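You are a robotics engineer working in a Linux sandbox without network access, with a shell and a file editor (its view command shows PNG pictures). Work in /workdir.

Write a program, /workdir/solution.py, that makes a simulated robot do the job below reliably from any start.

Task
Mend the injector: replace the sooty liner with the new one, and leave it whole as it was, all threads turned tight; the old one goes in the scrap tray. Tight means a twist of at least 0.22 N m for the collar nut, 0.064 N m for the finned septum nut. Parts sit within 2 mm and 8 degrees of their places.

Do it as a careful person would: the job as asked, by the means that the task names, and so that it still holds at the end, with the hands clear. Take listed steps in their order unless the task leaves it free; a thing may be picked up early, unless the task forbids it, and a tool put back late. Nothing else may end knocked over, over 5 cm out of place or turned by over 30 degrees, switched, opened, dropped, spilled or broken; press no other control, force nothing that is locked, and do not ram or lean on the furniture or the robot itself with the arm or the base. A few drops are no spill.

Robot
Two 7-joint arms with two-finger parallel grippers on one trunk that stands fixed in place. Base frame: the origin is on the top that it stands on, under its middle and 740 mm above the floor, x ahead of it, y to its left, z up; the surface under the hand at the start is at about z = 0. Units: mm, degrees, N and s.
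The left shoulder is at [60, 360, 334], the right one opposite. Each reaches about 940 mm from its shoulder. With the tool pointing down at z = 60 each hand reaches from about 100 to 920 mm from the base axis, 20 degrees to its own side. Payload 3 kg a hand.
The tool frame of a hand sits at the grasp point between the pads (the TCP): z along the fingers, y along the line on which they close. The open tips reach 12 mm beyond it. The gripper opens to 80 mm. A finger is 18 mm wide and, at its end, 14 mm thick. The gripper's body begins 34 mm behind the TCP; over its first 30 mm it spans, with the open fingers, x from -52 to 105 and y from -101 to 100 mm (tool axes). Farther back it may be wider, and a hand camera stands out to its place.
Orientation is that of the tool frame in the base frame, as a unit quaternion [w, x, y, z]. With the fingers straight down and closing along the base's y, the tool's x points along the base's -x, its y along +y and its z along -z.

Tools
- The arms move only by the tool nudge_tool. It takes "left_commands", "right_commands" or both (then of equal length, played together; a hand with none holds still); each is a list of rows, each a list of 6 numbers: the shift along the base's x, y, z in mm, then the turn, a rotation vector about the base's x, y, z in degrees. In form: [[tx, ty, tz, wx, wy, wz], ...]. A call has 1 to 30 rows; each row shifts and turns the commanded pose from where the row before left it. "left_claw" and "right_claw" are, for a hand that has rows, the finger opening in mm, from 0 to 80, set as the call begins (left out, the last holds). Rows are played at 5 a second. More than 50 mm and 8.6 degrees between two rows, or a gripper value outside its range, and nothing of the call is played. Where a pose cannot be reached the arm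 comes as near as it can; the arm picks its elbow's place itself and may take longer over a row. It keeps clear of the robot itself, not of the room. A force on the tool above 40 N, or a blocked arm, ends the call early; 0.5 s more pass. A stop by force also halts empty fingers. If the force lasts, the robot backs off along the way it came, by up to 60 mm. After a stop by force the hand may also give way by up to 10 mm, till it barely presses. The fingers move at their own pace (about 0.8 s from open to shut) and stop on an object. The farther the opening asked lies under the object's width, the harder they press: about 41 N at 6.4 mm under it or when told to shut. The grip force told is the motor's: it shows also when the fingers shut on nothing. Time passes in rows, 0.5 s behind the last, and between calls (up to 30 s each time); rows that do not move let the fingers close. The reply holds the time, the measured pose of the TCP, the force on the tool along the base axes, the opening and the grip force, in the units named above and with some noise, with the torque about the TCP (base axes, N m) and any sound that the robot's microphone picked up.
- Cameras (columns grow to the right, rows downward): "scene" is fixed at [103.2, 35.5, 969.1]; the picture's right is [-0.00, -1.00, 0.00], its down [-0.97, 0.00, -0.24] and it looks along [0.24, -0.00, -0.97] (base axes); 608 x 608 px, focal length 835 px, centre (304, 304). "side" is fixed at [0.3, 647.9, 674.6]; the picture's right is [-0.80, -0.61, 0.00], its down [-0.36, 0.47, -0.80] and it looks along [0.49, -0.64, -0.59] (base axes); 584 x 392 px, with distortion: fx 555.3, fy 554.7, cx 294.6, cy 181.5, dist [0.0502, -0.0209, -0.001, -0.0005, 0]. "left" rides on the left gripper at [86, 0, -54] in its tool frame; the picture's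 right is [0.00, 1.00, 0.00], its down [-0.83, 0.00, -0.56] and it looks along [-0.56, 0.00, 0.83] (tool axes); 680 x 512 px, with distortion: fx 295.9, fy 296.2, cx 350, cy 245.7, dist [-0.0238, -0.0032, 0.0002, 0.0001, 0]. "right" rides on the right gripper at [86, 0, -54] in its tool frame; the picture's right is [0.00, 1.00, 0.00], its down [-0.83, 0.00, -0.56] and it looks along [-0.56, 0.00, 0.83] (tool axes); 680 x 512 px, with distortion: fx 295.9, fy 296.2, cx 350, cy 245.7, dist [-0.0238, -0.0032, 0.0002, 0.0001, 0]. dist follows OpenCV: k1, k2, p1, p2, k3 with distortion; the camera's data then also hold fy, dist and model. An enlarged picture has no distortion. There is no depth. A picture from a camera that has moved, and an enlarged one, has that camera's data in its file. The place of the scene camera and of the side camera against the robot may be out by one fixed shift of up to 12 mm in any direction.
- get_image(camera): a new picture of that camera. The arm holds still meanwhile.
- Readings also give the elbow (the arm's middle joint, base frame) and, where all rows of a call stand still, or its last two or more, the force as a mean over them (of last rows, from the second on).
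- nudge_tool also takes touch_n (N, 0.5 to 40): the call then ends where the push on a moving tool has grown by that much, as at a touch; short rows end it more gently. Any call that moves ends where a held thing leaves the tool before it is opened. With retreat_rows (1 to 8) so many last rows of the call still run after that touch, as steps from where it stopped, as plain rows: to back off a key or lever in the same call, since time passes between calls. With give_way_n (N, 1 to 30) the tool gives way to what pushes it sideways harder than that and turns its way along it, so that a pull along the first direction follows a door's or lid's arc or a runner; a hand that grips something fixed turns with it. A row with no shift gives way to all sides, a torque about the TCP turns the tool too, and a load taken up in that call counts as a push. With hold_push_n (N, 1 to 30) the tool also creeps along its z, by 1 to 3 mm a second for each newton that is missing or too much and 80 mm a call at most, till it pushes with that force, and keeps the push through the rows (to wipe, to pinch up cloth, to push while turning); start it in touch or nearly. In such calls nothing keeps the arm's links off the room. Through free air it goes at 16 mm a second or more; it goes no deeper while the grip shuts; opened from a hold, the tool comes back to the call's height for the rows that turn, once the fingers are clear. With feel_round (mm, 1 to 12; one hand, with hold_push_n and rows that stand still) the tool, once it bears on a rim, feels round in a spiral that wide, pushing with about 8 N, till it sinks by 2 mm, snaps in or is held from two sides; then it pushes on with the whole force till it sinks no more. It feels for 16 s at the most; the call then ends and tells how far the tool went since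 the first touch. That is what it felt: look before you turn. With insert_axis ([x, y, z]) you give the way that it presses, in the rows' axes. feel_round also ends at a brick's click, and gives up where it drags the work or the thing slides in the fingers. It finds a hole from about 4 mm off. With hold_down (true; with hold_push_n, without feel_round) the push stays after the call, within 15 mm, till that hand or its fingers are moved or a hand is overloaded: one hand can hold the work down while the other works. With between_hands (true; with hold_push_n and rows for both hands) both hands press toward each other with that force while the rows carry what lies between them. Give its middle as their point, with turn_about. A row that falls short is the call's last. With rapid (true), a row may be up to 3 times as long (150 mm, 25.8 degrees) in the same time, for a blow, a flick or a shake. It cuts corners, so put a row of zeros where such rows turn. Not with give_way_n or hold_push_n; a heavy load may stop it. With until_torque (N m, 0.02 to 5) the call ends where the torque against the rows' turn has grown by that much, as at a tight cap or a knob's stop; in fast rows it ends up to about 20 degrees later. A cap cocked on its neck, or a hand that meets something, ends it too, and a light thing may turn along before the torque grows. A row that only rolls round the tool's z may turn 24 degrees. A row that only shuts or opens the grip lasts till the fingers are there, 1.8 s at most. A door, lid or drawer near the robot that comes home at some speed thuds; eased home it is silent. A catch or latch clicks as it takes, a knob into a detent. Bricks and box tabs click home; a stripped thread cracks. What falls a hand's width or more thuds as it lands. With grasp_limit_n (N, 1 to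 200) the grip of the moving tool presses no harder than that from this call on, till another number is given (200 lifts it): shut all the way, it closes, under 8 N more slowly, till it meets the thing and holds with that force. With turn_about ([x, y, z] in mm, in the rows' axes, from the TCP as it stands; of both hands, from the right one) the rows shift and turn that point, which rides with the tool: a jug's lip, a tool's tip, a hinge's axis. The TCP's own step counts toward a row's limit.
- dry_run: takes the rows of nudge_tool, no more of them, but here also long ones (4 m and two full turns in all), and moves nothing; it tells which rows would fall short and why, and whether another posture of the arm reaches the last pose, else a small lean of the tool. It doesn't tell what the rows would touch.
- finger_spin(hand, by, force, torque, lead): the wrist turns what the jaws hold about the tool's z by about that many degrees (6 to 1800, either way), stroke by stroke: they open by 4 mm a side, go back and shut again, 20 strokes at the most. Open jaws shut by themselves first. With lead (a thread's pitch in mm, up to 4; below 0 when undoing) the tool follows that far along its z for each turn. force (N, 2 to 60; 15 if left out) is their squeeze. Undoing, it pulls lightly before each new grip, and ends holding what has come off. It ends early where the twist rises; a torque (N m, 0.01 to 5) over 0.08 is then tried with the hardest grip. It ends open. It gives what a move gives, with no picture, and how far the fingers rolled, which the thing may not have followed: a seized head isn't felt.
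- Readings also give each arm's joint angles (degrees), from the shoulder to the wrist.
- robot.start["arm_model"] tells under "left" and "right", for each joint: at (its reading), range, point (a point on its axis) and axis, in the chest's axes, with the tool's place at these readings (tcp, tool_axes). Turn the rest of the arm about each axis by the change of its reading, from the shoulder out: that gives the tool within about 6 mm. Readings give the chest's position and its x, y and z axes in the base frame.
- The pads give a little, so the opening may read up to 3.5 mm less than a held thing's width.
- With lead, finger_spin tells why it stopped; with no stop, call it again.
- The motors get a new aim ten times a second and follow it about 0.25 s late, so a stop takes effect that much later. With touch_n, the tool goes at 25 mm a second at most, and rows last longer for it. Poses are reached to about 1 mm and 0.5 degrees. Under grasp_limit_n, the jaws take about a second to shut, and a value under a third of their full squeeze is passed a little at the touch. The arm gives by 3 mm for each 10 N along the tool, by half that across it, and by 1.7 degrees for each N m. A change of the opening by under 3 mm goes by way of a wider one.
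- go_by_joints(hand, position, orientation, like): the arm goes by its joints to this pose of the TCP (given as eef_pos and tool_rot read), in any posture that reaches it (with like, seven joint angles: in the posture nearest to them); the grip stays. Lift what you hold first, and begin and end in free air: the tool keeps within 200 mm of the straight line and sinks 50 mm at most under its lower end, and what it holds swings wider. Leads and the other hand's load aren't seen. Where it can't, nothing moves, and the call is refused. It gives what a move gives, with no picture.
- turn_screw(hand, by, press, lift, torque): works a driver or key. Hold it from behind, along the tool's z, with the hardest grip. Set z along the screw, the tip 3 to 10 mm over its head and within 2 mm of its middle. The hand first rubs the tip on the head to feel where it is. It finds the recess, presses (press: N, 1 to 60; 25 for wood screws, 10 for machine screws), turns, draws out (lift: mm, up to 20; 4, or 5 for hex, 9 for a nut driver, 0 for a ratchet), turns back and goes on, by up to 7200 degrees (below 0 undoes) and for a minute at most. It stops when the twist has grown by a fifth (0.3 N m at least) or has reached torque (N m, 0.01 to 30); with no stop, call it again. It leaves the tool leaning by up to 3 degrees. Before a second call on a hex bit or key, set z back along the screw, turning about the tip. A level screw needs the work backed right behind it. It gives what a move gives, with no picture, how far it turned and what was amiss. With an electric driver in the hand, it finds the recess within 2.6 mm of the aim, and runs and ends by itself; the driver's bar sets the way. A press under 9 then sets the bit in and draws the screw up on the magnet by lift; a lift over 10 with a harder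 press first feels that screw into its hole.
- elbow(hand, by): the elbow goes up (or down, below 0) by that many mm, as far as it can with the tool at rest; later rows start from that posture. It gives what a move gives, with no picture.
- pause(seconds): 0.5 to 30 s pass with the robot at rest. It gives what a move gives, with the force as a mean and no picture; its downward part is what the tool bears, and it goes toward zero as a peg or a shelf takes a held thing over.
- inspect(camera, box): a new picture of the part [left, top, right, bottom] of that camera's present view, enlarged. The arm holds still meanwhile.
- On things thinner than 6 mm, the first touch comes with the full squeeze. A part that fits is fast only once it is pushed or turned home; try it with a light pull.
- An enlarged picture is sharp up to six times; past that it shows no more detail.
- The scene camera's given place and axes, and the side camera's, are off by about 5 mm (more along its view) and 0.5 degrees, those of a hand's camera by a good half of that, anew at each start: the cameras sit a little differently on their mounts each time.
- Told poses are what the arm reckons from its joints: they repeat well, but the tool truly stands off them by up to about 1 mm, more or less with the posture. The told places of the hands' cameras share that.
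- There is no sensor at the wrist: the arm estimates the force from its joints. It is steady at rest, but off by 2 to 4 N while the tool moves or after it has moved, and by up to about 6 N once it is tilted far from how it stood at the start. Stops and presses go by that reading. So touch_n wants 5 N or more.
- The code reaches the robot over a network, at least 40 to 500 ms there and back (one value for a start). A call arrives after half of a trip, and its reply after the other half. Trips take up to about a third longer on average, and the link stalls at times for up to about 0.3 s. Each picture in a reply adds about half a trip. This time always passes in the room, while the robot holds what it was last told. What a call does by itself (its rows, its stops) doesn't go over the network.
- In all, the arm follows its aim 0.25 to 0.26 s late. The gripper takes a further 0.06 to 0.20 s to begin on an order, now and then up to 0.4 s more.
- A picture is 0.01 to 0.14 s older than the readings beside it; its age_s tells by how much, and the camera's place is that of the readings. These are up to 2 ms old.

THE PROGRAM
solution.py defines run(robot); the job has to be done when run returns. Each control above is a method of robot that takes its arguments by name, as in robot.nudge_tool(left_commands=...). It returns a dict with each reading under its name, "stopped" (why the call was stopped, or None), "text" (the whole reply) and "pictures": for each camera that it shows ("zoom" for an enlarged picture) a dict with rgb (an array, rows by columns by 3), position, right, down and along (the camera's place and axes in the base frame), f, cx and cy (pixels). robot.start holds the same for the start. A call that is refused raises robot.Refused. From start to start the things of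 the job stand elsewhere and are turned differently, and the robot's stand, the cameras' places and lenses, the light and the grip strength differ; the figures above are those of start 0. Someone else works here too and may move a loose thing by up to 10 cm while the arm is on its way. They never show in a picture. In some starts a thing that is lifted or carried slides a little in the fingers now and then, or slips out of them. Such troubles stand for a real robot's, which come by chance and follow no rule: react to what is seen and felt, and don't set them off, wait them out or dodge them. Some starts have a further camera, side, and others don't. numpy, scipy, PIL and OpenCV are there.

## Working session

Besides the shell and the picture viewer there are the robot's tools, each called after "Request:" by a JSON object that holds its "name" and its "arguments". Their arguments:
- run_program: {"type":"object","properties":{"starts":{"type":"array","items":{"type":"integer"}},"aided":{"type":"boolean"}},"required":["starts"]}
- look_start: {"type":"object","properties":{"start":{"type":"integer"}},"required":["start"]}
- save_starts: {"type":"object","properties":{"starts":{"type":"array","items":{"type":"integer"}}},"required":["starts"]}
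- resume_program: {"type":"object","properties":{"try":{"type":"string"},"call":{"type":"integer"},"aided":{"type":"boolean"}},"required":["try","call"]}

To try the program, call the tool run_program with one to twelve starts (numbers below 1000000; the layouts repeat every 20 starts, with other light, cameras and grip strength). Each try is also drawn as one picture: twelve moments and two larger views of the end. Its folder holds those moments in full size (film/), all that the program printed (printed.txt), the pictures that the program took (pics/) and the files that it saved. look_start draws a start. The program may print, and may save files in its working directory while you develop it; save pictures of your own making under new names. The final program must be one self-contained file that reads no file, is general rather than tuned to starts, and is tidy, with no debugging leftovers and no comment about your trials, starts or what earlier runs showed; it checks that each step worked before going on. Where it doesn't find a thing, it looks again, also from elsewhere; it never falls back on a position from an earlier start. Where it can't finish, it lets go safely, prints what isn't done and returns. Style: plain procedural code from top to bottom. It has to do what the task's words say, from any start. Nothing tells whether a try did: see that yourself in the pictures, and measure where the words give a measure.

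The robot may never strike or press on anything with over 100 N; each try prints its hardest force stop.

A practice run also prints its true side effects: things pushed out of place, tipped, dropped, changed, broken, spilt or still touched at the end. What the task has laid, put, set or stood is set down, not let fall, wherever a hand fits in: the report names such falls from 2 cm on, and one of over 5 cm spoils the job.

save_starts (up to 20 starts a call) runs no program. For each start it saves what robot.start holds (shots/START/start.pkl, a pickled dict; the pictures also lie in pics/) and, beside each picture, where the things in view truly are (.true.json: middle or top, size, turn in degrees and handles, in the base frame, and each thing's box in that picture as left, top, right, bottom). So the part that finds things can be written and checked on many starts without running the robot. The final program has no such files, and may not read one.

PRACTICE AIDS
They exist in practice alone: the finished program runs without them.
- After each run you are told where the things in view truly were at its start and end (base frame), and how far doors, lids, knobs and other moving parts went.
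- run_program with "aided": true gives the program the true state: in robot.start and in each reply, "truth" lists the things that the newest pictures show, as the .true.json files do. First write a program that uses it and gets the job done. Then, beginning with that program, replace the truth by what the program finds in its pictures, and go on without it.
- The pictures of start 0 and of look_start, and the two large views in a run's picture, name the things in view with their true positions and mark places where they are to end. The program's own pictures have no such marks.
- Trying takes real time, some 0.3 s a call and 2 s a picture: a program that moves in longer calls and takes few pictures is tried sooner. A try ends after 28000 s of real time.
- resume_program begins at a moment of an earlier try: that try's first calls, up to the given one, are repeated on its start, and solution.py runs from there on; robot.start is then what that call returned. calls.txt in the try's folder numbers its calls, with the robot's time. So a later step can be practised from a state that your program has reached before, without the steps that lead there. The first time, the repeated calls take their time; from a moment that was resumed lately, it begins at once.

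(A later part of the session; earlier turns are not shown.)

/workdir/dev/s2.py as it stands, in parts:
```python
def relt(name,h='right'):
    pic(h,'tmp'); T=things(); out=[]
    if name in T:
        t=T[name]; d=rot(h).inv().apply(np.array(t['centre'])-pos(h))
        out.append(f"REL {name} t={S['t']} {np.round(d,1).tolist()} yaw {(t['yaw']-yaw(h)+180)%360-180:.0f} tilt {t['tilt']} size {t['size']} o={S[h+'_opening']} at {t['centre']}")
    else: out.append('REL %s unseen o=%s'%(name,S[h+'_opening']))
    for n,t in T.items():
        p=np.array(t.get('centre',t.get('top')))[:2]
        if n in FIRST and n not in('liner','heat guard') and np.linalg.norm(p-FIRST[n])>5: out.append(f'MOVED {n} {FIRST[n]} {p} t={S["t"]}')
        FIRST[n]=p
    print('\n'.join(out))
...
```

```bash
cd /workdir; for d in runs/012_start*; do echo == $d; grep -E "left the tool|MOVED|heard|reach,|would meet" $d/log.txt | cut -c1-60,130-330; grep -E "^REL" $d/log.txt | awk '{ $NF=""; print }' | cut -c1-90 | grep -E "o=(5\.|50|51|49)|heat guard" | sed -e 's/size.*o=/o=/' | cut -c5-70 | tr '\n' ';' | sed -e 's/heat guard/G/g; s/liner/L/g' | cut -c1-1400; echo; done
```

```text
== runs/012_start102
elbow  w=11 t=8.0 e=[0.0, 0.0, 0.0] j7=2.1 p=[276.2, 73.1, 1 ['right hand out of reach, approached as far as the arm can: row 1']
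nudge lift w=24 t=15.6 e=[0.0, -0.1, 0.1] j7=-0.1 p=[276.0, .6 g=22.5  ['heard: pop']
nudge press w=132 t=73.2 e=[-1.1, 0.5, 0.0] j7=73.3 p=[274.9.6 g=21.8 STOP:stopped in row 4 (right hand): the force on the tool changed by as much as was asked; the commanded  ['heard: snap']
nudge press w=144 t=77.0 e=[-0.8, -0.2, 0.0] j7=72.9 p=[275..6 g=21.8 STOP:stopped in row 4 (right hand): the force on the tool changed by as much as was asked; the commanded  ['heard: pop']
nudge grip w=146 t=78.2 e=[0.4, -0.8, 0.1] j7=72.8 p=[276.4,.5 g=0.1  ['heard: snap']
G t=6.4 [-0.6, 0.1, 92.8] yaw -179 tilt 0 o=79.9 at [;G t=10.3 [-0.4, 0.2, 26.9] yaw -179 tilt 0 o=79.9 at ;G t=15.6 [-0.2, 0.1, 27.1] yaw 179 tilt 0 o=49.6 at [;G t=18.6 [-1.1, -0.0, 26.9] yaw 180 tilt 0 o=49.6 at ;G t=20.7 [-1.6, -0.2, 26.3] yaw 180 tilt 0 o=49.6 at ;G t=25.8 [-2.5, 1.0, 183.0] yaw 180 tilt 0 o=41.1 at ;L t=40.5 [-0.7, -0.5, 37.9] yaw -146 tilt 0 o=5.5 at [294.;L t=42.7 [-0.3, -0.5, 38.4] yaw -146 tilt 1 o=5.5 at [276.;L t=45.6 [-0.7, -0.0, 38.6] yaw -146 tilt 1 o=5.5 at [293.;L t=48.6 [-0.4, -0.3, 38.6] yaw -146 tilt 0 o=5.5 at [276.;L t=50.9 [0.5, -0.4, 39.0] yaw -146 tilt 0 o=5.5 at [294.0;G t=59.4 [-1.3, 0.1, 163.1] yaw 180 tilt 0 o=79.5 at ;G t=61.2 [-0.6, -0.5, 83.0] yaw 180 tilt 0 o=79.5 at ;G t=66.4 [-0.8, -0.4, 27.2] yaw 180 tilt 0 o=49.6 at ;G t=69.2 [-1.2, -0.7, 26.9] yaw 180 tilt 0 o=49.6 at ;G t=73.2 [-1.0, -0.6, 27.3] yaw 180 tilt 0 o=49.6 at ;G t=75.1 [-1.0, -0.6, 27.3] yaw 180 tilt 0 o=49.6 at ;G t=79.5 [0.2, 0.6, 86.7] yaw 180 tilt 0 o=79.5 at [2;

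== runs/012_start104
elbow  w=11 t=8.1 e=[0.0, 0.0, 0.0] j7=0.0 p=[350.8, -12.8,  ['right hand out of reach, approached as far as the arm can: row 1', 'head pan, tilt: [-3.5, 63.5]']
nudge grip w=17 t=12.6 e=[-0.5, -0.3, -1.0] j7=7.4 p=[349.5,.6 g=25.3  ['head pan, tilt: [-3.5, 63.5]', 'heard: pop']
nudge press w=123 t=66.9 e=[-0.1, 0.1, 0.0] j7=56.8 p=[349.950.6 g=24.8 STOP:stopped in row 4 (right hand): the force on the tool changed by as much as was asked; the commanded  ['head pan, tilt: [-3.5, 63.5]', 'heard: snap']
nudge press w=133 t=70.4 e=[-0.1, 0.1, 0.0] j7=56.7 p=[349.9=50.6 g=25.0 STOP:stopped in row 4 (right hand): the force on the tool changed by as much as was asked; the commanded  ['head pan, tilt: [-3.5, 63.5]', 'heard: pop']
nudge grip w=135 t=71.5 e=[0.0, -0.6, -0.2] j7=56.6 p=[350.079.8 g=0.1  ['head pan, tilt: [-3.5, 63.5]', 'heard: snap']
G t=6.7 [1.0, 0.3, 93.5] yaw -115 tilt 0 o=80.0 at [3;G t=10.1 [-0.5, -0.3, 25.9] yaw -115 tilt 0 o=80.0 at;G t=14.4 [-1.1, -0.5, 25.3] yaw -115 tilt 0 o=50.6 at;G t=16.9 [-0.9, -0.9, 26.5] yaw -115 tilt 0 o=50.6 at;G t=18.9 [0.0, -0.6, 26.6] yaw -115 tilt 0 o=50.6 at ;G t=23.8 [-2.2, -0.9, 182.8] yaw -115 tilt 0 o=44.4 a;G t=54.6 [-1.3, 0.4, 163.2] yaw -115 tilt 0 o=79.8 at;G t=56.3 [-0.2, 1.1, 82.7] yaw -115 tilt 0 o=79.8 at ;G t=61.2 [-0.3, -0.7, 26.5] yaw -115 tilt 0 o=50.6 at;G t=63.1 [0.5, -0.5, 27.0] yaw -115 tilt 0 o=50.6 at ;G t=66.9 [0.9, 0.0, 26.9] yaw -115 tilt 0 o=50.6 at [;G t=68.6 [0.9, 0.0, 26.9] yaw -115 tilt 0 o=50.6 at [;G t=72.5 [1.8, 0.6, 87.7] yaw -115 tilt 0 o=79.8 at [;

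== runs/012_start106
elbow  w=16 t=10.7 e=[0.0, 0.0, 0.0] j7=1.1 p=[248.4, 69.9, .1  ['right hand out of reach, approached as far as the arm can: row 1', 'head pan, tilt: [2.4, 65.1]']
nudge lift w=32 t=18.8 e=[-0.7, 0.4, -0.8] j7=-1.3 p=[247.3,8 g=23.1  ['head pan, tilt: [2.4, 65.1]', 'heard: pop']
DRY 45 {'stopped': None, 'text': "right hand would fall shorm and 7.0 degrees; no clear posture reaches the last pose from here; it does with the tool turned by [0.0, 30.0, 0.0] degrees about the base axes)", 'right hand would fall short': "row 1 (row 1: the ar
nudge press w=164 t=94.1 e=[-0.4, 0.1, 0.0] j7=83.7 p=[247.68 g=22.6 STOP:stopped in row 4 (right hand): the force on the tool changed by as much as was asked; the commanded  ['head pan, tilt: [2.4, 65.1]', 'heard: snap']
nudge press w=177 t=99.3 e=[-0.2, 0.0, 0.0] j7=83.7 p=[247.8.5 g=22.4 STOP:stopped in row 4 (right hand): the force on the tool changed by as much as was asked; the commanded  ['head pan, tilt: [2.4, 65.1]', 'heard: pop']
nudge grip w=180 t=100.8 e=[-0.4, -0.1, -0.1] j7=83.7 p=[24779.5 g=0.0  ['head pan, tilt: [2.4, 65.1]', 'heard: snap']
G t=8.4 [-0.2, 0.1, 93.5] yaw 166 tilt 0 o=80.0 at [2;G t=13.5 [0.2, -0.4, 26.9] yaw 166 tilt 0 o=80.0 at [;G t=18.8 [0.5, 0.3, 27.2] yaw 166 tilt 0 o=50.8 at [2;G t=22.7 [-0.7, 0.5, 27.2] yaw 166 tilt 0 o=50.8 at [;G t=25.5 [-0.0, -1.1, 26.9] yaw 166 tilt 0 o=50.8 at ;G t=31.7 [-0.4, -0.0, 183.1] yaw 166 tilt 0 o=45.5 at;L t=49.8 [0.3, 0.2, 38.6] yaw 131 tilt 0 o=5.8 at [198.0, ;L t=53.5 [0.2, -0.1, 38.9] yaw 131 tilt 1 o=5.8 at [248.0,;L t=57.2 [0.2, 1.0, 39.5] yaw 132 tilt 0 o=5.8 at [197.0, ;L t=61.2 [-0.6, 0.1, 39.0] yaw 132 tilt 0 o=5.8 at [248.0,;L t=65.0 [0.6, 0.2, 38.9] yaw 132 tilt 0 o=5.8 at [198.0, ;G t=77.8 [-1.0, -0.9, 164.5] yaw 166 tilt 0 o=79.8 at;G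 t=80.2 [-1.6, 0.3, 84.5] yaw 166 tilt 0 o=79.8 at [;G t=86.7 [-0.8, -0.2, 28.1] yaw 166 tilt 0 o=50.8 at ;G t=89.2 [-1.3, -1.2, 28.0] yaw 166 tilt 0 o=50.8 at ;G t=94.1 [-0.4, -0.2, 28.6] yaw 166 tilt 0 o=50.8 at ;G t=96.7 [-0.6, 0.0, 28.6] yaw 166 tilt 0 o=50.8 at [;G t=102.2 [-0.5, -0.1, 88.2] yaw 165 tilt 0 o=79.5 at;

== runs/012_start107
elbow  w=13 t=7.4 e=[0.0, 0.0, 0.0] j7=5.0 p=[327.9, 114.6, 0.0  ['right hand out of reach, approached as far as the arm can: row 1']
nudge grip w=23 t=12.5 e=[-0.1, -0.2, -0.4] j7=9.1 p=[326.9,9.6 g=20.3  ['heard: pop']
nudge press w=158 t=72.4 e=[-1.4, 0.8, 2.8] j7=72.0 p=[325.649.6 g=19.6  ['heard: snap']
G t=6.0 [0.2, 0.7, 93.4] yaw -179 tilt 0 o=80.0 at [3;G t=9.5 [-0.3, 0.0, 27.0] yaw -179 tilt 0 o=80.0 at [;G t=14.4 [-0.8, 0.4, 26.8] yaw -179 tilt 0 o=49.6 at ;G t=17.8 [-0.3, -0.3, 26.2] yaw -179 tilt 0 o=49.6 at;G t=19.7 [-1.0, -0.9, 26.0] yaw -179 tilt 0 o=49.6 at;G t=24.8 [-0.9, 0.4, 183.1] yaw -179 tilt 0 o=32.0 at;G t=53.9 [-0.8, -0.9, 163.0] yaw -179 tilt 0 o=80.0 a;G t=55.5 [-1.7, -0.6, 83.0] yaw -179 tilt 0 o=80.0 at;G t=61.0 [-1.7, -0.6, 27.3] yaw -179 tilt 0 o=49.6 at;G t=63.7 [-1.2, -0.4, 27.3] yaw -179 tilt 0 o=49.6 at;G t=68.1 [-1.1, 0.0, 27.1] yaw -179 tilt 0 o=49.6 at ;G t=70.4 [-1.5, 0.2, 26.6] yaw -179 tilt 0 o=49.6 at ;G t=74.8 [-2.0, -1.1, 83.5] yaw -179 tilt 0 o=79.6 at;

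== runs/012_start109
elbow  w=12 t=6.2 e=[0.0, 0.0, 0.0] j7=4.7 p=[320.0, 96.9, 1['right hand out of reach, approached as far as the arm can: row 1']
nudge lift w=25 t=12.6 e=[-0.6, -1.2, 0.2] j7=2.3 p=[319.4,  g=22.5  ['heard: pop']
nudge press w=129 t=64.9 e=[0.9, 0.1, 0.0] j7=73.1 p=[320.9,5 g=22.4 STOP:stopped in row 4 (right hand): the force on the tool changed by as much as was asked; the commanded  ['heard: snap']
nudge press w=140 t=68.3 e=[0.8, 0.1, 0.0] j7=73.1 p=[320.8,.5 g=22.7 STOP:stopped in row 4 (right hand): the force on the tool changed by as much as was asked; the commanded  ['heard: pop']
G t=4.9 [0.7, -0.5, 93.5] yaw -171 tilt 0 o=80.0 at [;G t=8.3 [-0.2, 0.5, 27.1] yaw -171 tilt 0 o=80.0 at [;G t=12.6 [-0.5, -0.4, 27.2] yaw -171 tilt 0 o=50.5 at;G t=15.3 [-0.9, 0.2, 26.5] yaw -172 tilt 0 o=50.5 at ;G t=17.2 [-0.5, -1.1, 27.5] yaw -172 tilt 0 o=50.5 at;G t=22.2 [-1.1, -0.8, 182.8] yaw -172 tilt 0 o=37.6 a;L t=34.4 [-2.0, -0.1, 38.0] yaw -159 tilt 1 o=5.5 at [337.;L t=36.5 [-1.5, 0.9, 38.5] yaw -159 tilt 0 o=5.5 at [321.0;L t=38.7 [-1.3, -0.1, 38.5] yaw -159 tilt 0 o=5.5 at [336.;L t=41.0 [-1.7, 0.2, 38.3] yaw -160 tilt 0 o=5.5 at [321.0;L t=43.1 [-1.4, 0.3, 38.7] yaw -159 tilt 0 o=5.5 at [336.0;G t=51.9 [-0.6, -0.6, 162.4] yaw -172 tilt 0 o=80.0 a;G t=53.6 [-0.0, 1.3, 82.1] yaw -172 tilt 0 o=80.0 at ;G t=58.5 [0.2, 0.1, 27.3] yaw -172 tilt 0 o=50.5 at [;G t=61.1 [0.6, 0.0, 26.9] yaw -172 tilt 0 o=50.5 at [;G t=64.9 [0.8, -0.1, 26.8] yaw -172 tilt 0 o=50.5 at ;G t=66.4 [0.8, -0.1, 26.8] yaw -172 tilt 0 o=50.5 at ;G t=71.3 [0.4, 1.2, 85.8] yaw -172 tilt 0 o=79.6 at [;

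== runs/012_start110
elbow  w=11 t=7.8 e=[0.0, 0.0, 0.0] j7=3.2 p=[308.6, 66.6, 11  ['right hand out of reach, approached as far as the arm can: row 1', 'head pan, tilt: [-3.9, 65.3]']
nudge lift w=23 t=14.7 e=[-0.1, -0.2, -0.7] j7=0.1 p=[308.9,6 g=21.5  ['head pan, tilt: [-3.9, 65.3]', 'heard: pop']
nudge press w=136 t=72.2 e=[-0.4, -0.2, 2.9] j7=67.4 p=[308.o=50.6 g=21.2  ['head pan, tilt: [-3.9, 65.3]', 'heard: snap']
G t=6.3 [-0.7, -0.2, 93.9] yaw -119 tilt 0 o=80.0 at ;G t=9.9 [0.4, 0.2, 26.5] yaw -120 tilt 0 o=80.0 at [3;G t=14.7 [-0.2, 0.0, 26.3] yaw -120 tilt 0 o=50.6 at ;G t=17.5 [-0.2, 0.0, 25.9] yaw -120 tilt 0 o=50.6 at ;G t=19.5 [-0.4, -0.5, 26.2] yaw -120 tilt 0 o=50.6 at;G t=24.9 [-0.1, 0.1, 182.6] yaw -120 tilt 0 o=38.2 at;L t=37.9 [-0.4, 0.4, 39.5] yaw -158 tilt 0 o=5.6 at [297.0;L t=40.1 [-0.0, -0.4, 39.4] yaw -158 tilt 0 o=5.6 at [309.;L t=42.2 [0.3, 0.4, 39.1] yaw -158 tilt 0 o=5.6 at [297.0,;L t=44.6 [-0.6, 0.2, 39.8] yaw -158 tilt 0 o=5.6 at [309.0;L t=46.8 [0.3, 0.7, 39.0] yaw -158 tilt 0 o=5.6 at [297.0,;G t=54.9 [0.2, 1.0, 163.5] yaw -120 tilt 0 o=80.0 at ;G t=56.4 [-0.3, 1.1, 83.8] yaw -120 tilt 0 o=80.0 at ;G t=61.9 [-0.5, -0.3, 27.2] yaw -120 tilt 0 o=50.6 at;G t=64.0 [-0.6, 0.4, 27.9] yaw -120 tilt 0 o=50.6 at ;G t=67.8 [-0.2, 0.0, 27.8] yaw -120 tilt 0 o=50.6 at ;G t=70.2 [-0.2, 0.4, 27.7] yaw -120 tilt 0 o=50.6 at ;G t=74.9 [0.3, 0.4, 84.2] yaw -120 tilt 0 o=79.5 at [;

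== runs/012_start112
elbow  w=11 t=8.6 e=[0.0, 0.0, 0.0] j7=-2.5 p=[341.1, -44.7,.0  ['right hand out of reach, approached as far as the arm can: row 1']
nudge lift w=21 t=15.1 e=[-0.8, -0.1, -0.9] j7=-5.8 p=[340.250.8 g=23.8  ['heard: pop']
nudge press w=122 t=69.6 e=[-0.1, -0.2, 0.0] j7=57.6 p=[340..8 g=24.3 STOP:stopped in row 4 (right hand): the force on the tool changed by as much as was asked; the commanded  ['heard: snap']
nudge pull w=128 t=71.5 e=[0.0, -0.1, 0.0] j7=57.4 p=[341.0, g=23.6 STOP:stopped in row 3 (right hand): the force on the tool changed by as much as was asked; the commanded  ['heard: pop']
G t=7.0 [-0.4, 0.9, 93.8] yaw -145 tilt 0 o=79.9 at [;G t=10.8 [-0.1, -0.5, 26.5] yaw -145 tilt 0 o=79.9 at;G t=15.1 [0.0, 0.1, 26.1] yaw -145 tilt 0 o=50.8 at [;G t=17.9 [-0.5, -0.7, 26.6] yaw -145 tilt 0 o=50.8 at;G t=20.3 [-0.3, -0.5, 26.8] yaw -145 tilt 0 o=50.8 at;G t=25.9 [-0.7, -1.2, 182.9] yaw -145 tilt 0 o=31.7 a;L t=38.9 [-0.3, -0.2, 38.1] yaw -152 tilt 0 o=5.8 at [301.;L t=41.1 [0.3, -0.2, 38.3] yaw -152 tilt 1 o=5.8 at [341.0;L t=43.3 [-0.3, -0.4, 38.1] yaw -153 tilt 0 o=5.8 at [301.;L t=45.6 [-0.3, -0.1, 37.6] yaw -152 tilt 0 o=5.8 at [341.;L t=47.9 [0.2, -0.1, 38.5] yaw -152 tilt 0 o=5.8 at [301.0;G t=56.2 [-0.7, 0.0, 163.7] yaw -145 tilt 0 o=79.9 at;G t=57.9 [-0.6, 0.3, 83.5] yaw -145 tilt 0 o=79.9 at ;G t=63.2 [0.0, -0.3, 28.1] yaw -144 tilt 0 o=50.8 at ;G t=65.5 [0.8, -0.2, 27.1] yaw -144 tilt 0 o=50.8 at ;G t=69.6 [-0.2, 0.1, 27.7] yaw -144 tilt 0 o=50.8 at ;G t=71.5 [-0.1, 0.0, 27.5] yaw -144 tilt 0 o=50.8 at ;G t=76.1 [-0.1, 0.2, 87.6] yaw -144 tilt 0 o=79.6 at ;

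== runs/012_start113
elbow  w=15 t=9.7 e=[0.0, 0.0, 0.0] j7=-9.0 p=[205.7, -20.9,0.0  ['right hand out of reach, approached as far as the arm can: row 1']
nudge lift w=29 t=17.5 e=[0.0, 0.0, 0.0] j7=-11.4 p=[205.4, 6.4 g=0.0 STOP:stopped in row 6 (right hand): the held thing left the tool; the commanded pose is now the measured  ['heard: pop']
G t=7.5 [-0.4, 0.3, 93.2] yaw -172 tilt 0 o=80.0 at [;G t=12.2 [0.6, 0.4, 27.2] yaw -172 tilt 0 o=80.0 at [;G t=17.5 [-0.1, 1.2, 126.5] yaw -179 tilt 0 o=16.4 at;G t=21.0 [115.7, 112.2, 128.0] yaw -112 tilt 0 o=0.0 ;G t=23.5 [115.9, 112.6, -4.7] yaw -112 tilt 0 o=0.0 a;G t=29.6 [115.6, 112.1, 135.5] yaw -112 tilt 0 o=44.6;L t=45.1 [-0.9, 0.2, 37.3] yaw -159 tilt 0 o=5.6 at [248.0;L t=47.7 [-0.4, 0.4, 37.6] yaw -159 tilt 0 o=5.6 at [206.0;L t=50.3 [0.1, 0.3, 38.7] yaw -159 tilt 0 o=5.6 at [248.0,;L t=53.0 [-0.7, 0.9, 37.6] yaw -159 tilt 0 o=5.6 at [206.0;L t=55.6 [0.5, 0.7, 38.5] yaw -159 tilt 0 o=5.6 at [248.0,;G t=65.9 [116.2, 112.6, 115.1] yaw -112 tilt 0 o=80.0;G t=68.7 [-1.8, -1.5, 41.9] yaw -89 tilt 0 o=80.0 at ;G t=74.8 [-0.1, 0.2, 17.1] yaw -89 tilt 2 o=50.8 at [;G t=76.6 [0.2, 0.2, 17.1] yaw -89 tilt 2 o=50.8 at [2;G t=80.9 [0.0, 1.0, 18.1] yaw -89 tilt 2 o=50.8 at [2;G t=83.8 [0.6, 0.9, 18.0] yaw -89 tilt 1 o=50.8 at [2;G t=89.1 [1.4, -0.0, 78.1] yaw -89 tilt 0 o=79.7 at [;

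== runs/012_start114
elbow  w=14 t=8.6 e=[0.0, 0.0, 0.0] j7=2.0 p=[244.6, 78.4, 1['right hand out of reach, approached as far as the arm can: row 1']
nudge grip w=25 t=14.4 e=[-0.8, 0.4, -0.6] j7=8.7 p=[243.2, 2 g=24.8  ['heard: pop']
nudge press w=143 t=75.6 e=[-0.6, 0.0, 0.0] j7=79.8 p=[243.40.2 g=24.7 STOP:stopped in row 4 (right hand): the force on the tool changed by as much as was asked; the commanded  ['heard: snap']
G t=6.9 [-0.2, 1.1, 93.5] yaw 149 tilt 0 o=80.0 at [2;G t=11.0 [0.1, -0.1, 26.5] yaw 149 tilt 0 o=80.0 at [;G t=16.4 [-0.0, -0.2, 26.3] yaw 149 tilt 0 o=50.2 at ;G t=19.7 [-0.2, 0.2, 26.6] yaw 149 tilt 0 o=50.2 at [;G t=21.9 [0.1, -0.3, 26.4] yaw 149 tilt 0 o=50.2 at [;G t=27.4 [-1.5, -0.2, 182.7] yaw 149 tilt 0 o=33.3 at;L t=41.8 [1.8, 0.1, 37.1] yaw -158 tilt 0 o=5.6 at [297.0,;L t=44.4 [1.4, 0.1, 38.0] yaw -157 tilt 0 o=5.8 at [243.0,;L t=46.9 [1.5, 0.3, 37.8] yaw -158 tilt 0 o=5.8 at [297.0,;L t=49.3 [1.3, 0.4, 37.8] yaw -158 tilt 0 o=5.8 at [243.0,;L t=51.7 [1.6, 0.1, 38.7] yaw -158 tilt 0 o=5.8 at [297.0,;G t=61.8 [0.7, -0.7, 162.7] yaw 149 tilt 0 o=79.8 at ;G t=63.8 [0.1, -1.6, 81.9] yaw 149 tilt 0 o=79.8 at [;G t=69.0 [-0.3, 0.3, 25.5] yaw 149 tilt 0 o=50.2 at [;G t=71.3 [0.5, -0.6, 26.1] yaw 149 tilt 0 o=50.2 at [;G t=75.6 [-0.4, -0.1, 26.3] yaw 149 tilt 0 o=50.2 at ;G t=77.8 [-0.4, -0.1, 26.2] yaw 149 tilt 0 o=50.2 at ;G t=83.0 [0.1, -1.4, 86.1] yaw 149 tilt 0 o=80.0 at [;

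== runs/012_start116
elbow  w=13 t=7.0 e=[0.0, 0.0, 0.0] j7=-0.7 p=[180.7, 70.7,   ['right hand out of reach, approached as far as the arm can: row 1']
nudge grip w=22 t=11.7 e=[0.4, -0.6, -0.5] j7=9.9 p=[181.4,  g=21.1  ['heard: pop']
DRY 0 {'stopped': None, 'text': "right hand would fall short and 20.0 degrees; no clear posture reaches the last pose from here; it does with the tool turned by [21.0, 21.0, 0.0] degrees about the base axes)", 'right hand would fall short': "row 1 (row 1: the a
DRY 45 {'stopped': None, 'text': "right hand would fall shorm and 9.0 degrees; no clear posture reaches the last pose from here; it does with the tool turned by [21.0, 21.0, 0.0] degrees about the base axes)", 'right hand would fall short': "row 1 (row 1: the a
DRY 180 {'stopped': None, 'text': "right hand would fall shomm and 12.0 degrees; no clear posture reaches the last pose from here; it does with the tool turned by [30.0, 0.0, 0.0] degrees about the base axes)", 'right hand would fall short': "row 1 (row 1: the 
nudge stand w=63 t=28.9 e=[0.0, 0.0, 0.0] j7=-26.6 p=[148.5,24.1 g=0.0  ['right hand out of reach, approached as far as the arm can: row 6 (row 6: the arm would meet the other arm; short by 6.0 mm and 3.0 degrees)']
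nudge stand w=67 t=30.3 e=[0.0, 0.0, 0.0] j7=-26.4 p=[149.2,24.1 g=0.1  ['right hand out of reach, approached as far as the arm can: row 1 (row 1: the arm would meet the other arm; short by 32.0 mm and 0.0 degrees)']
nudge down w=73 t=33.7 e=[0.0, 0.0, 0.0] j7=-48.3 p=[149.2, 1 g=0.1  ['right hand out of reach, approached as far as the arm can: row 2 (row 2: the arm would meet the other arm; short by 15.0 mm and 0.0 degrees)']
nudge lift w=77 t=36.3 e=[0.0, 0.0, 0.0] j7=-46.7 p=[149.0, 7 g=0.1  ['right hand out of reach, approached as far as the arm can: row 2 (row 2: the arm would meet the other arm; short by 23.0 mm and 0.0 degrees)']
nudge carry w=86 t=41.1 e=[0.0, 0.0, 0.0] j7=-49.5 p=[149.0,0.7 g=0.0  ['right hand out of reach, approached as far as the arm can: row 7 (row 7: the arm would meet the other arm; short by 6.0 mm and 2.0 degrees)']
nudge carry w=94 t=45.8 e=[0.0, 0.0, 0.0] j7=-49.3 p=[149.8,0.7 g=0.1  ['right hand out of reach, approached as far as the arm can: row 7 (row 7: the arm would meet the other arm; short by 6.0 mm and 2.0 degrees)']
nudge carry w=98 t=47.3 e=[0.0, 0.0, 0.0] j7=-49.9 p=[149.5,=0.7 g=0.0  ['right hand out of reach, approached as far as the arm can: row 1 (row 1: the arm would meet the other arm; short by 21.0 mm and 0.0 degrees)']
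nudge carry w=99 t=48.1 e=[0.0, 0.0, 0.0] j7=-49.9 p=[149.4,0.7 g=0.0  ['right hand out of reach, approached as far as the arm can: row 1 (row 1: the arm would meet the other arm; short by 32.0 mm and 0.0 degrees)']
nudge up w=101 t=50.4 e=[0.0, 0.0, 0.0] j7=-49.9 p=[149.4, 29.9 g=0.1  ['right hand out of reach, approached as far as the arm can: row 1 (row 1: the arm would meet the other arm; short by 14.0 mm and 0.0 degrees)']
nudge press w=134 t=67.2 e=[-1.0, 0.1, 0.0] j7=59.8 p=[180.00.8 g=21.7 STOP:stopped in row 4 (right hand): the force on the tool changed by as much as was asked; the commanded  ['heard: snap']
G t=5.6 [0.2, -0.6, 92.9] yaw -169 tilt 0 o=79.9 at [;G t=9.0 [-0.5, 0.5, 26.5] yaw -169 tilt 0 o=79.9 at [;G t=13.5 [-0.4, 0.5, 27.1] yaw -170 tilt 0 o=50.8 at ;G t=16.6 [-0.4, -0.6, 27.0] yaw -170 tilt 0 o=50.8 at;G t=18.4 [-0.5, -0.6, 26.2] yaw -170 tilt 0 o=50.8 at;G t=23.2 [-0.1, -0.8, 183.8] yaw -170 tilt 0 o=39.2 a;G t=54.2 [-0.3, -2.0, 163.0] yaw -170 tilt 0 o=79.9 a;G t=55.8 [0.5, -0.4, 82.9] yaw -170 tilt 0 o=79.9 at ;G t=61.6 [0.2, -0.5, 26.7] yaw -170 tilt 0 o=50.8 at ;G t=63.6 [-0.1, -0.5, 27.7] yaw -170 tilt 0 o=50.8 at;G t=67.2 [-0.9, -0.3, 27.0] yaw -170 tilt 0 o=50.8 at;G t=68.7 [-0.9, -0.3, 27.0] yaw -170 tilt 0 o=50.8 at;G t=72.7 [0.5, 0.2, 87.3] yaw -170 tilt 0 o=79.6 at [;

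== runs/012_start117
elbow  w=13 t=7.5 e=[0.0, 0.0, 0.0] j7=4.4 p=[330.4, 76.0, 1['right hand out of reach, approached as far as the arm can: row 1']
nudge grip w=21 t=11.6 e=[0.4, 0.2, -0.2] j7=9.5 p=[330.4, 7=23.4  ['heard: pop']
nudge press w=137 t=63.0 e=[0.2, 0.2, 0.0] j7=72.9 p=[330.2,7 g=24.1 STOP:stopped in row 4 (right hand): the force on the tool changed by as much as was asked; the commanded  ['heard: snap']
nudge press w=148 t=66.4 e=[0.2, 0.3, 0.0] j7=72.9 p=[330.2, g=24.1 STOP:stopped in row 4 (right hand): the force on the tool changed by as much as was asked; the commanded  ['heard: pop']
G t=6.2 [0.1, 0.2, 92.8] yaw 169 tilt 0 o=80.0 at [33;G t=9.4 [0.4, 0.4, 27.1] yaw 169 tilt 0 o=80.0 at [33;G t=13.4 [-0.3, -0.4, 26.5] yaw 169 tilt 0 o=50.7 at ;G t=16.0 [-0.2, 0.2, 26.4] yaw 169 tilt 1 o=50.7 at [;G t=17.8 [-0.3, -0.8, 27.2] yaw 169 tilt 1 o=50.7 at ;G t=23.2 [-1.7, -0.0, 183.5] yaw 169 tilt 0 o=23.8 at;L t=34.4 [-0.2, -1.2, 38.5] yaw -149 tilt 0 o=5.9 at [300.;L t=36.5 [-1.1, -0.2, 37.9] yaw -148 tilt 0 o=5.9 at [331.;L t=38.5 [-0.5, 0.1, 38.2] yaw -149 tilt 0 o=5.9 at [299.0;L t=40.5 [0.0, 0.0, 37.8] yaw -148 tilt 0 o=5.9 at [330.0,;L t=42.7 [-0.1, -0.7, 38.1] yaw -148 tilt 0 o=5.9 at [299.;G t=51.4 [-1.4, -1.5, 163.2] yaw 169 tilt 0 o=79.8 at;G t=53.1 [-0.2, -0.8, 83.2] yaw 169 tilt 0 o=79.8 at ;G t=57.6 [0.5, -0.3, 27.2] yaw 169 tilt 0 o=50.7 at [;G t=59.5 [1.4, -0.9, 27.0] yaw 169 tilt 0 o=50.7 at [;G t=63.0 [1.2, -0.4, 27.3] yaw 169 tilt 0 o=50.7 at [;G t=64.7 [1.2, -0.4, 27.3] yaw 169 tilt 0 o=50.7 at [;G t=68.5 [1.3, -0.9, 87.0] yaw 169 tilt 0 o=79.6 at [;

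== runs/012_start119
elbow  w=13 t=6.6 e=[0.0, 0.0, 0.0] j7=4.0 p=[379.5, 42.1, 1  ['right hand out of reach, approached as far as the arm can: row 1']
nudge grip w=21 t=11.6 e=[0.0, -0.6, -0.6] j7=8.2 p=[380.0, 5 g=24.3  ['heard: pop']
nudge lift w=26 t=13.7 e=[0.0, 0.0, 0.0] j7=1.7 p=[380.1, 41=0.1 STOP:stopped in row 6 (right hand): the held thing left the tool; the commanded pose is now the measured  
G t=5.1 [-0.2, -0.3, 92.9] yaw -145 tilt 0 o=79.9 at ;G t=8.8 [-0.4, 0.6, 26.7] yaw -145 tilt 0 o=79.9 at [;G t=13.7 [0.9, 0.6, 122.8] yaw -150 tilt 0 o=14.9 at ;G t=16.3 [-139.7, -67.0, 133.1] yaw -99 tilt 0 o=0.0 ;G t=18.3 [-139.9, -67.6, 0.2] yaw -99 tilt 0 o=0.0 at;G t=23.9 [-139.7, -68.3, 141.0] yaw -99 tilt 0 o=43.5;L t=37.4 [-0.6, -0.1, 37.3] yaw -154 tilt 0 o=5.7 at [331.;L t=39.8 [-0.4, -0.2, 38.0] yaw -154 tilt 1 o=5.7 at [380.;L t=42.0 [0.5, -0.0, 37.5] yaw -154 tilt 0 o=5.7 at [330.0;L t=44.5 [-0.5, -0.0, 37.0] yaw -153 tilt 0 o=5.7 at [380.;L t=46.7 [-1.0, 1.5, 37.7] yaw -154 tilt 0 o=5.7 at [330.0;G t=56.0 [-139.7, -66.5, 121.2] yaw -99 tilt 0 o=79.9;G t=58.4 [0.1, 0.8, 40.9] yaw -99 tilt 0 o=79.9 at [3;G t=63.5 [-1.0, -0.2, 17.8] yaw -99 tilt 0 o=50.2 at ;G t=64.9 [-0.9, -0.3, 18.0] yaw -99 tilt 0 o=50.2 at ;G t=68.6 [-0.4, -0.4, 18.4] yaw -99 tilt 0 o=50.2 at ;G t=71.1 [-0.4, -0.2, 17.8] yaw -99 tilt 0 o=50.2 at ;G t=75.9 [-0.5, 0.2, 75.3] yaw -99 tilt 0 o=79.9 at [;
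```

```bash
cd /workdir; for s in 104 107 116; do echo == $s; sed -n '/nudge via/,/nudge back/p' runs/012_start$s/log.txt | cut -c1-330 | sed -e "s/F=.*o=/o=/"; done; echo; sed -n '/nudge via/,/nudge lift/p' runs/012_start106/log.txt | cut -c1-600
```

```text
== 104
nudge via w=45 t=26.7 e=[-0.5, -0.9, -0.2] j7=-5.7 p=[318.5, 83.6, 219.8] yaw=67.3 o=24.4 g=0.1  ['head pan, tilt: [-3.5, 63.5]']
DRY 0 {'stopped': None, 'text': 'every row is in reach', 'every row is in reach': ''}
DRY 45 {'stopped': None, 'text': 'every row is in reach', 'every row is in reach': ''}
DRY 90 {'stopped': None, 'text': 'every row is in reach', 'every row is in reach': ''}
DRY 142 {'stopped': None, 'text': 'every row is in reach', 'every row is in reach': ''}
DRY 150 {'stopped': None, 'text': 'every row is in reach', 'every row is in reach': ''}
DRY 180 {'stopped': None, 'text': 'every row is in reach', 'every row is in reach': ''}
nudge stand w=48 t=28.7 e=[-0.5, 0.1, -0.1] j7=8.3 p=[287.5, 182.1, 219.9] yaw=67.2 o=24.4 g=0.2  ['head pan, tilt: [-3.5, 63.5]']
REL liner t=28.7 [-0.9, -0.6, 172.9] yaw -156 tilt 0 size [10.0, 10.0, 78.0] o=24.4 at [288.0, 182.0, 47.0]
[35.8, 17.0, 32.9, 116.8, -12.0, 49.8, 8.3]
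nudge stand w=51 t=30.3 e=[-0.4, 0.0, -0.1] j7=13.7 p=[287.6, 182.0, 119.9] yaw=67.2 o=24.4 g=0.1  ['head pan, tilt: [-3.5, 63.5]']
REL liner t=30.3 [-0.4, -0.5, 72.9] yaw -156 tilt 0 size [10.0, 10.0, 78.0] o=24.4 at [288.0, 182.0, 47.0]
nudge down w=55 t=32.0 e=[0.0, -0.8, 0.4] j7=15.5 p=[288.0, 181.2, 85.9] yaw=67.2 o=24.4 g=0.1  ['head pan, tilt: [-3.5, 63.5]']
nudge grip w=58 t=34.5 e=[-0.1, -0.8, 0.2] j7=15.5 p=[287.9, 181.2, 85.7] yaw=67.2 o=6.0 g=13.5  ['head pan, tilt: [-3.5, 63.5]']
nudge lift w=60 t=36.3 e=[-0.2, -0.7, 0.2] j7=7.8 p=[287.8, 181.3, 225.7] yaw=67.2 o=6.0 g=13.4  ['head pan, tilt: [-3.5, 63.5]']
REL liner t=36.3 [-0.9, 0.0, 38.7] yaw -156 tilt 1 size [10.0, 10.0, 78.0] o=6.0 at [288.0, 182.0, 187.0]
nudge carry w=67 t=38.6 e=[-0.3, -0.9, -0.4] j7=-3.8 p=[349.7, -13.9, 225.6] yaw=49.8 o=6.0 g=13.1  ['head pan, tilt: [-3.5, 63.5]']
REL liner t=38.6 [-0.8, 0.3, 38.6] yaw -156 tilt 1 size [10.0, 10.0, 78.0] o=6.0 at [350.0, -13.0, 187.0]
nudge carry w=73 t=41.0 e=[-0.7, -0.6, -0.3] j7=8.3 p=[287.3, 181.4, 225.7] yaw=67.0 o=6.0 g=13.2  ['head pan, tilt: [-3.5, 63.5]']
REL liner t=41.0 [-0.7, -0.4, 38.7] yaw -156 tilt 0 size [10.0, 10.0, 78.0] o=6.0 at [288.0, 182.0, 187.0]
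nudge carry w=79 t=43.5 e=[-0.2, -0.8, 0.3] j7=-3.7 p=[349.8, -13.8, 226.3] yaw=50.1 o=6.0 g=13.9  ['head pan, tilt: [-3.5, 63.5]']
REL liner t=43.5 [-1.3, -0.2, 38.3] yaw -156 tilt 0 size [10.0, 10.0, 78.0] o=6.0 at [351.0, -13.0, 188.0]
nudge carry w=85 t=45.8 e=[-0.6, -0.4, 0.2] j7=8.5 p=[287.4, 181.6, 226.2] yaw=67.0 o=6.0 g=12.6  ['head pan, tilt: [-3.5, 63.5]']
REL liner t=45.8 [-0.5, -0.4, 38.2] yaw -156 tilt 0 size [10.0, 10.0, 78.0] o=6.0 at [288.0, 182.0, 188.0]
nudge carry w=90 t=47.4 e=[-0.7, -0.5, -0.2] j7=14.3 p=[287.3, 181.5, 125.8] yaw=66.9 o=6.0 g=13.4  ['head pan, tilt: [-3.5, 63.5]']
nudge carry w=93 t=49.6 e=[-0.8, -0.6, -0.3] j7=16.5 p=[287.2, 181.4, 85.7] yaw=66.9 o=6.0 g=13.5  ['head pan, tilt: [-3.5, 63.5]']
nudge grip w=95 t=50.6 e=[-0.4, -0.5, -0.3] j7=16.5 p=[287.6, 181.5, 85.7] yaw=66.9 o=20.0 g=0.1  ['head pan, tilt: [-3.5, 63.5]']
nudge up w=96 t=52.1 e=[-0.3, -0.7, -0.6] j7=8.6 p=[287.7, 181.3, 225.4] yaw=67.0 o=79.8 g=0.1  ['head pan, tilt: [-3.5, 63.5]']
nudge back w=98 t=54.6 e=[0.4, -0.7, 0.2] j7=60.5 p=[410.4, 129.3, 200.2] yaw=-0.3 o=79.8 g=0.1  ['head pan, tilt: [-3.5, 63.5]']
== 107
nudge via w=60 t=27.7 e=[-1.0, 0.5, 0.1] j7=5.0 p=[314.5, 197.0, 220.1] yaw=69.0 o=24.0 g=0.1  
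DRY 0 {'stopped': None, 'text': 'every row is in reach', 'every row is in reach': ''}
DRY 45 {'stopped': None, 'text': 'every row is in reach', 'every row is in reach': ''}
DRY 90 {'stopped': None, 'text': 'every row is in reach', 'every row is in reach': ''}
DRY 161 {'stopped': None, 'text': 'every row is in reach', 'every row is in reach': ''}
DRY 150 {'stopped': None, 'text': 'every row is in reach', 'every row is in reach': ''}
DRY 180 {'stopped': None, 'text': 'every row is in reach', 'every row is in reach': ''}
nudge stand w=64 t=29.5 e=[-0.8, 0.3, -0.2] j7=10.2 p=[303.2, 278.3, 219.8] yaw=69.1 o=24.0 g=0.2  
REL liner t=29.5 [-0.2, -0.6, 172.8] yaw -157 tilt 0 size [10.0, 10.0, 78.0] o=24.0 at [304.0, 278.0, 47.0]
[46.1, 32.9, 27.9, 92.8, -17.4, 58.7, 10.2]
nudge stand w=68 t=31.2 e=[-1.4, 0.5, 0.8] j7=12.6 p=[302.6, 278.5, 120.8] yaw=69.1 o=24.0 g=0.0  
REL liner t=31.2 [0.1, -1.4, 73.8] yaw -157 tilt 0 size [10.0, 10.0, 78.0] o=24.0 at [304.0, 278.0, 47.0]
nudge down w=72 t=33.0 e=[-2.0, 0.4, -0.2] j7=13.4 p=[302.0, 278.4, 85.3] yaw=69.1 o=24.0 g=0.2  
nudge grip w=74 t=34.6 e=[-0.9, 0.5, 0.1] j7=13.4 p=[303.1, 278.5, 85.6] yaw=69.1 o=6.0 g=13.7  
nudge lift w=79 t=36.4 e=[-1.2, -0.1, 0.1] j7=9.9 p=[302.8, 277.9, 225.6] yaw=69.1 o=6.0 g=13.4  
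REL liner t=36.4 [-0.1, -0.1, 37.6] yaw -155 tilt 0 size [10.0, 10.0, 78.0] o=6.0 at [303.0, 278.0, 188.0]
nudge carry w=85 t=38.5 e=[-1.1, 0.2, -0.2] j7=3.9 p=[325.9, 115.2, 225.8] yaw=60.5 o=6.0 g=13.3  
REL liner t=38.5 [-0.7, 0.2, 37.8] yaw -156 tilt 0 size [10.0, 10.0, 78.0] o=6.0 at [326.0, 116.0, 188.0]
nudge carry w=90 t=40.6 e=[-0.5, 0.7, -0.2] j7=10.2 p=[303.5, 278.7, 225.8] yaw=68.9 o=6.0 g=13.6  
REL liner t=40.6 [0.8, 0.2, 38.8] yaw -155 tilt 0 size [10.0, 10.0, 78.0] o=6.0 at [303.0, 278.0, 187.0]
nudge carry w=96 t=42.7 e=[-0.7, 0.4, 0.1] j7=3.9 p=[326.3, 115.4, 226.1] yaw=60.5 o=6.0 g=13.0  
REL liner t=42.7 [-0.1, 0.5, 37.1] yaw -156 tilt 0 size [10.0, 10.0, 78.0] o=6.0 at [326.0, 116.0, 189.0]
nudge carry w=102 t=44.9 e=[-0.9, 0.9, 0.1] j7=10.4 p=[303.1, 278.9, 226.1] yaw=68.9 o=6.0 g=13.2  
REL liner t=44.9 [0.5, 1.0, 38.1] yaw -155 tilt 0 size [10.0, 10.0, 78.0] o=6.0 at [302.0, 279.0, 188.0]
nudge carry w=107 t=46.6 e=[-1.2, 0.7, 0.5] j7=12.8 p=[302.8, 278.7, 126.5] yaw=68.9 o=6.0 g=13.1  
nudge carry w=111 t=48.8 e=[-1.1, 0.6, 0.2] j7=13.6 p=[302.9, 278.6, 86.2] yaw=68.9 o=6.0 g=13.6  
nudge grip w=112 t=49.9 e=[-1.2, 0.6, -0.1] j7=13.6 p=[302.8, 278.6, 85.9] yaw=68.9 o=19.8 g=0.1  
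nudge up w=114 t=51.3 e=[-0.7, 0.6, -0.2] j7=10.2 p=[303.3, 278.6, 225.8] yaw=68.8 o=80.0 g=0.1  
nudge back w=116 t=53.9 e=[-1.4, 0.9, 0.0] j7=66.8 p=[188.6, 40.9, 200.0] yaw=-0.2 o=80.0 g=0.0  
== 116
nudge via w=57 t=26.4 e=[-0.1, -0.5, 0.5] j7=0.1 p=[164.4, 145.5, 220.5] yaw=81.4 o=24.1 g=0.0  
DRY 0 {'stopped': None, 'text': "right hand would fall short: row 1 (row 1: the arm would meet the robot's body; short by 38.0 mm and 20.0 degrees; no clear posture reaches the last pose from here; it does with the tool turned by [21.0, 21.0, 0.0] degrees about the base axes)", 'right hand would fall short': "row 1 (row 1: the a
DRY 45 {'stopped': None, 'text': "right hand would fall short: row 1 (row 1: the arm would meet the robot's body; short by 39.0 mm and 9.0 degrees; no clear posture reaches the last pose from here; it does with the tool turned by [21.0, 21.0, 0.0] degrees about the base axes)", 'right hand would fall short': "row 1 (row 1: the a
DRY 90 {'stopped': None, 'text': 'every row is in reach', 'every row is in reach': ''}
DRY 123 {'stopped': None, 'text': 'every row is in reach', 'every row is in reach': ''}
DRY 150 {'stopped': None, 'text': 'every row is in reach', 'every row is in reach': ''}
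DRY 180 {'stopped': None, 'text': "right hand would fall short: row 1 (row 1: the arm would meet the robot's body; short by 19.0 mm and 12.0 degrees; no clear posture reaches the last pose from here; it does with the tool turned by [30.0, 0.0, 0.0] degrees about the base axes)", 'right hand would fall short': "row 1 (row 1: the 
nudge stand w=63 t=28.9 e=[0.0, 0.0, 0.0] j7=-26.6 p=[148.5, 215.5, 220.3] yaw=119.6 o=24.1 g=0.0  ['right hand out of reach, approached as far as the arm can: row 6 (row 6: the arm would meet the other arm; short by 6.0 mm and 3.0 degrees)']
REL liner t=28.9 [-6.7, -2.7, 173.3] yaw 137 tilt 0 size [10.0, 10.0, 78.0] o=24.1 at [148.0, 222.0, 47.0]
[39.0, 18.6, 44.3, 117.8, -17.1, 50.1, -26.6]
nudge stand w=67 t=30.3 e=[0.0, 0.0, 0.0] j7=-26.4 p=[149.2, 216.3, 218.7] yaw=119.4 o=24.1 g=0.1  ['right hand out of reach, approached as far as the arm can: row 1 (row 1: the arm would meet the other arm; short by 32.0 mm and 0.0 degrees)']
REL liner t=30.3 [-6.0, -1.9, 171.7] yaw 138 tilt 0 size [10.0, 10.0, 78.0] o=24.1 at [148.0, 222.0, 47.0]
nudge down w=73 t=33.7 e=[0.0, 0.0, 0.0] j7=-48.3 p=[149.2, 216.5, 204.2] yaw=119.4 o=24.1 g=0.1  ['right hand out of reach, approached as far as the arm can: row 2 (row 2: the arm would meet the other arm; short by 15.0 mm and 0.0 degrees)']
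nudge grip w=75 t=35.3 e=[0.1, -0.1, -0.2] j7=-48.3 p=[149.3, 216.4, 204.0] yaw=119.4 o=0.7 g=0.1  
nudge lift w=77 t=36.3 e=[0.0, 0.0, 0.0] j7=-46.7 p=[149.0, 216.3, 227.3] yaw=119.4 o=0.7 g=0.1  ['right hand out of reach, approached as far as the arm can: row 2 (row 2: the arm would meet the other arm; short by 23.0 mm and 0.0 degrees)']
REL liner t=36.3 [-6.1, -1.6, 180.3] yaw 138 tilt 0 size [10.0, 10.0, 78.0] o=0.7 at [148.0, 222.0, 47.0]
nudge carry w=82 t=38.7 e=[-0.3, 0.4, 0.3] j7=8.8 p=[180.7, 70.4, 226.3] yaw=74.1 o=0.7 g=0.2  
REL liner t=38.7 [-136.3, 73.0, 179.7] yaw -177 tilt 0 size [10.0, 10.0, 78.0] o=0.7 at [148.0, 222.0, 47.0]
nudge carry w=86 t=41.1 e=[0.0, 0.0, 0.0] j7=-49.5 p=[149.0, 217.3, 226.3] yaw=120.9 o=0.7 g=0.0  ['right hand out of reach, approached as far as the arm can: row 7 (row 7: the arm would meet the other arm; short by 6.0 mm and 2.0 degrees)']
REL liner t=41.1 [-4.1, -2.2, 179.3] yaw 136 tilt 0 size [10.0, 10.0, 78.0] o=0.7 at [148.0, 222.0, 47.0]
nudge carry w=90 t=43.4 e=[0.3, -1.2, -0.4] j7=10.1 p=[181.3, 68.8, 225.6] yaw=73.7 o=0.7 g=0.1  
REL liner t=43.4 [-136.0, 74.9, 180.0] yaw -177 tilt 0 size [10.0, 10.0, 78.0] o=0.7 at [148.0, 222.0, 47.0]
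nudge carry w=94 t=45.8 e=[0.0, 0.0, 0.0] j7=-49.3 p=[149.8, 215.3, 225.3] yaw=120.6 o=0.7 g=0.1  ['right hand out of reach, approached as far as the arm can: row 7 (row 7: the arm would meet the other arm; short by 6.0 mm and 2.0 degrees)']
REL liner t=45.8 [-7.1, -0.4, 178.3] yaw 136 tilt 0 size [10.0, 10.0, 78.0] o=0.7 at [148.0, 222.0, 47.0]
nudge carry w=98 t=47.3 e=[0.0, 0.0, 0.0] j7=-49.9 p=[149.5, 216.3, 212.7] yaw=120.4 o=0.7 g=0.0  ['right hand out of reach, approached as far as the arm can: row 1 (row 1: the arm would meet the other arm; short by 21.0 mm and 0.0 degrees)']
nudge carry w=99 t=48.1 e=[0.0, 0.0, 0.0] j7=-49.9 p=[149.4, 216.2, 212.8] yaw=120.4 o=0.7 g=0.0  ['right hand out of reach, approached as far as the arm can: row 1 (row 1: the arm would meet the other arm; short by 32.0 mm and 0.0 degrees)']
nudge grip w=100 t=49.1 e=[0.0, 0.0, 0.0] j7=-49.9 p=[149.4, 216.2, 212.8] yaw=120.4 o=19.8 g=0.0  
nudge up w=101 t=50.4 e=[0.0, 0.0, 0.0] j7=-49.9 p=[149.4, 216.2, 212.7] yaw=120.4 o=79.9 g=0.1  ['right hand out of reach, approached as far as the arm can: row 1 (row 1: the arm would meet the other arm; short by 14.0 mm and 0.0 degrees)']
nudge back w=104 t=54.2 e=[-0.3, -0.6, 0.0] j7=76.7 p=[249.7, -70.6, 200.0] yaw=-0.2 o=79.9 g=0.0  

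nudge via w=62 t=35.5 e=[-0.2, -0.4, -0.4] j7=0.1 p=[222.8, 154.6, 219.6] yaw=77.5 F=[1.0, -2.0, -0.4] T=[0.26, 0.18, -0.12] o=24.5 g=0.1  ['head pan, tilt: [2.4, 65.1]']
DRY 0 {'stopped': None, 'text': 'every row is in reach', 'every row is in reach': ''}
DRY 45 {'stopped': None, 'text': "right hand would fall short: row 1 (row 1: the arm would meet the robot's body; short by 35.0 mm and 7.0 degrees; no clear posture reaches the last pose from here; it does with the tool turned by [0.0, 30.0, 0.0] degrees about the base axes)", 'right hand would fall short': "row 1 (row 1: the arm would meet the robot's body; short by 35.0 mm and 7.0 degrees; no clear posture reaches the last pose from here; it does with the tool turned by [0.0, 30.0, 0.0] degrees about the base axes)"}
DRY 90 {'stopped': None, 'text': 'every row is in reach', 'every row is in reach': ''}
DRY 139 {'stopped': None, 'text': 'every row is in reach', 'every row is in reach': ''}
DRY 150 {'stopped': None, 'text': 'every row is in reach', 'every row is in reach': ''}
DRY 180 {'stopped': None, 'text': 'every row is in reach', 'every row is in reach': ''}
nudge stand w=68 t=40.6 e=[-0.9, -0.6, -0.1] j7=-48.6 p=[197.1, 239.4, 219.9] yaw=139.1 F=[-0.9, -1.1, 0.7] T=[0.26, -0.07, 0.08] o=24.5 g=0.0  ['head pan, tilt: [2.4, 65.1]']
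REL liner t=40.6 [0.4, -1.8, 172.9] yaw 131 tilt 0 size [10.0, 10.0, 78.0] o=24.5 at [198.0, 240.0, 47.0]
[37.5, 24.7, 43.1, 110.1, -20.7, 53.5, -48.6]
nudge stand w=73 t=43.0 e=[-0.4, -0.5, 0.4] j7=-43.2 p=[197.6, 239.5, 120.4] yaw=139.0 F=[0.6, 0.1, 0.8] T=[0.01, 0.19, 0.15] o=24.5 g=0.0  ['head pan, tilt: [2.4, 65.1]']
REL liner t=43.0 [-0.0, -1.1, 73.4] yaw 131 tilt 0 size [10.0, 10.0, 78.0] o=24.5 at [198.0, 240.0, 47.0]
nudge down w=77 t=45.4 e=[-0.7, -0.1, 0.1] j7=-41.5 p=[197.3, 239.9, 85.6] yaw=139.0 F=[1.0, -1.3, -0.1] T=[0.13, 0.33, 0.14] o=24.5 g=0.1  ['head pan, tilt: [2.4, 65.1]']
nudge grip w=79 t=47.5 e=[-0.6, -0.2, 0.1] j7=-41.5 p=[197.4, 239.8, 85.6] yaw=139.0 F=[1.3, -0.9, -0.1] T=[0.08, 0.33, 0.13] o=5.5 g=37.2  ['head pan, tilt: [2.4, 65.1]']
nudge lift w=83 t=49.8 e=[-0.1, -0.6, 0.1] j7=-48.7 p=[197.9, 239.4, 225.6] yaw=139.0 F=[0.1, -1.1, 0.2] T=[0.15, 0.26, -0.08] o=5.8 g=16.9  ['head pan, tilt: [2.4, 65.1]']
```

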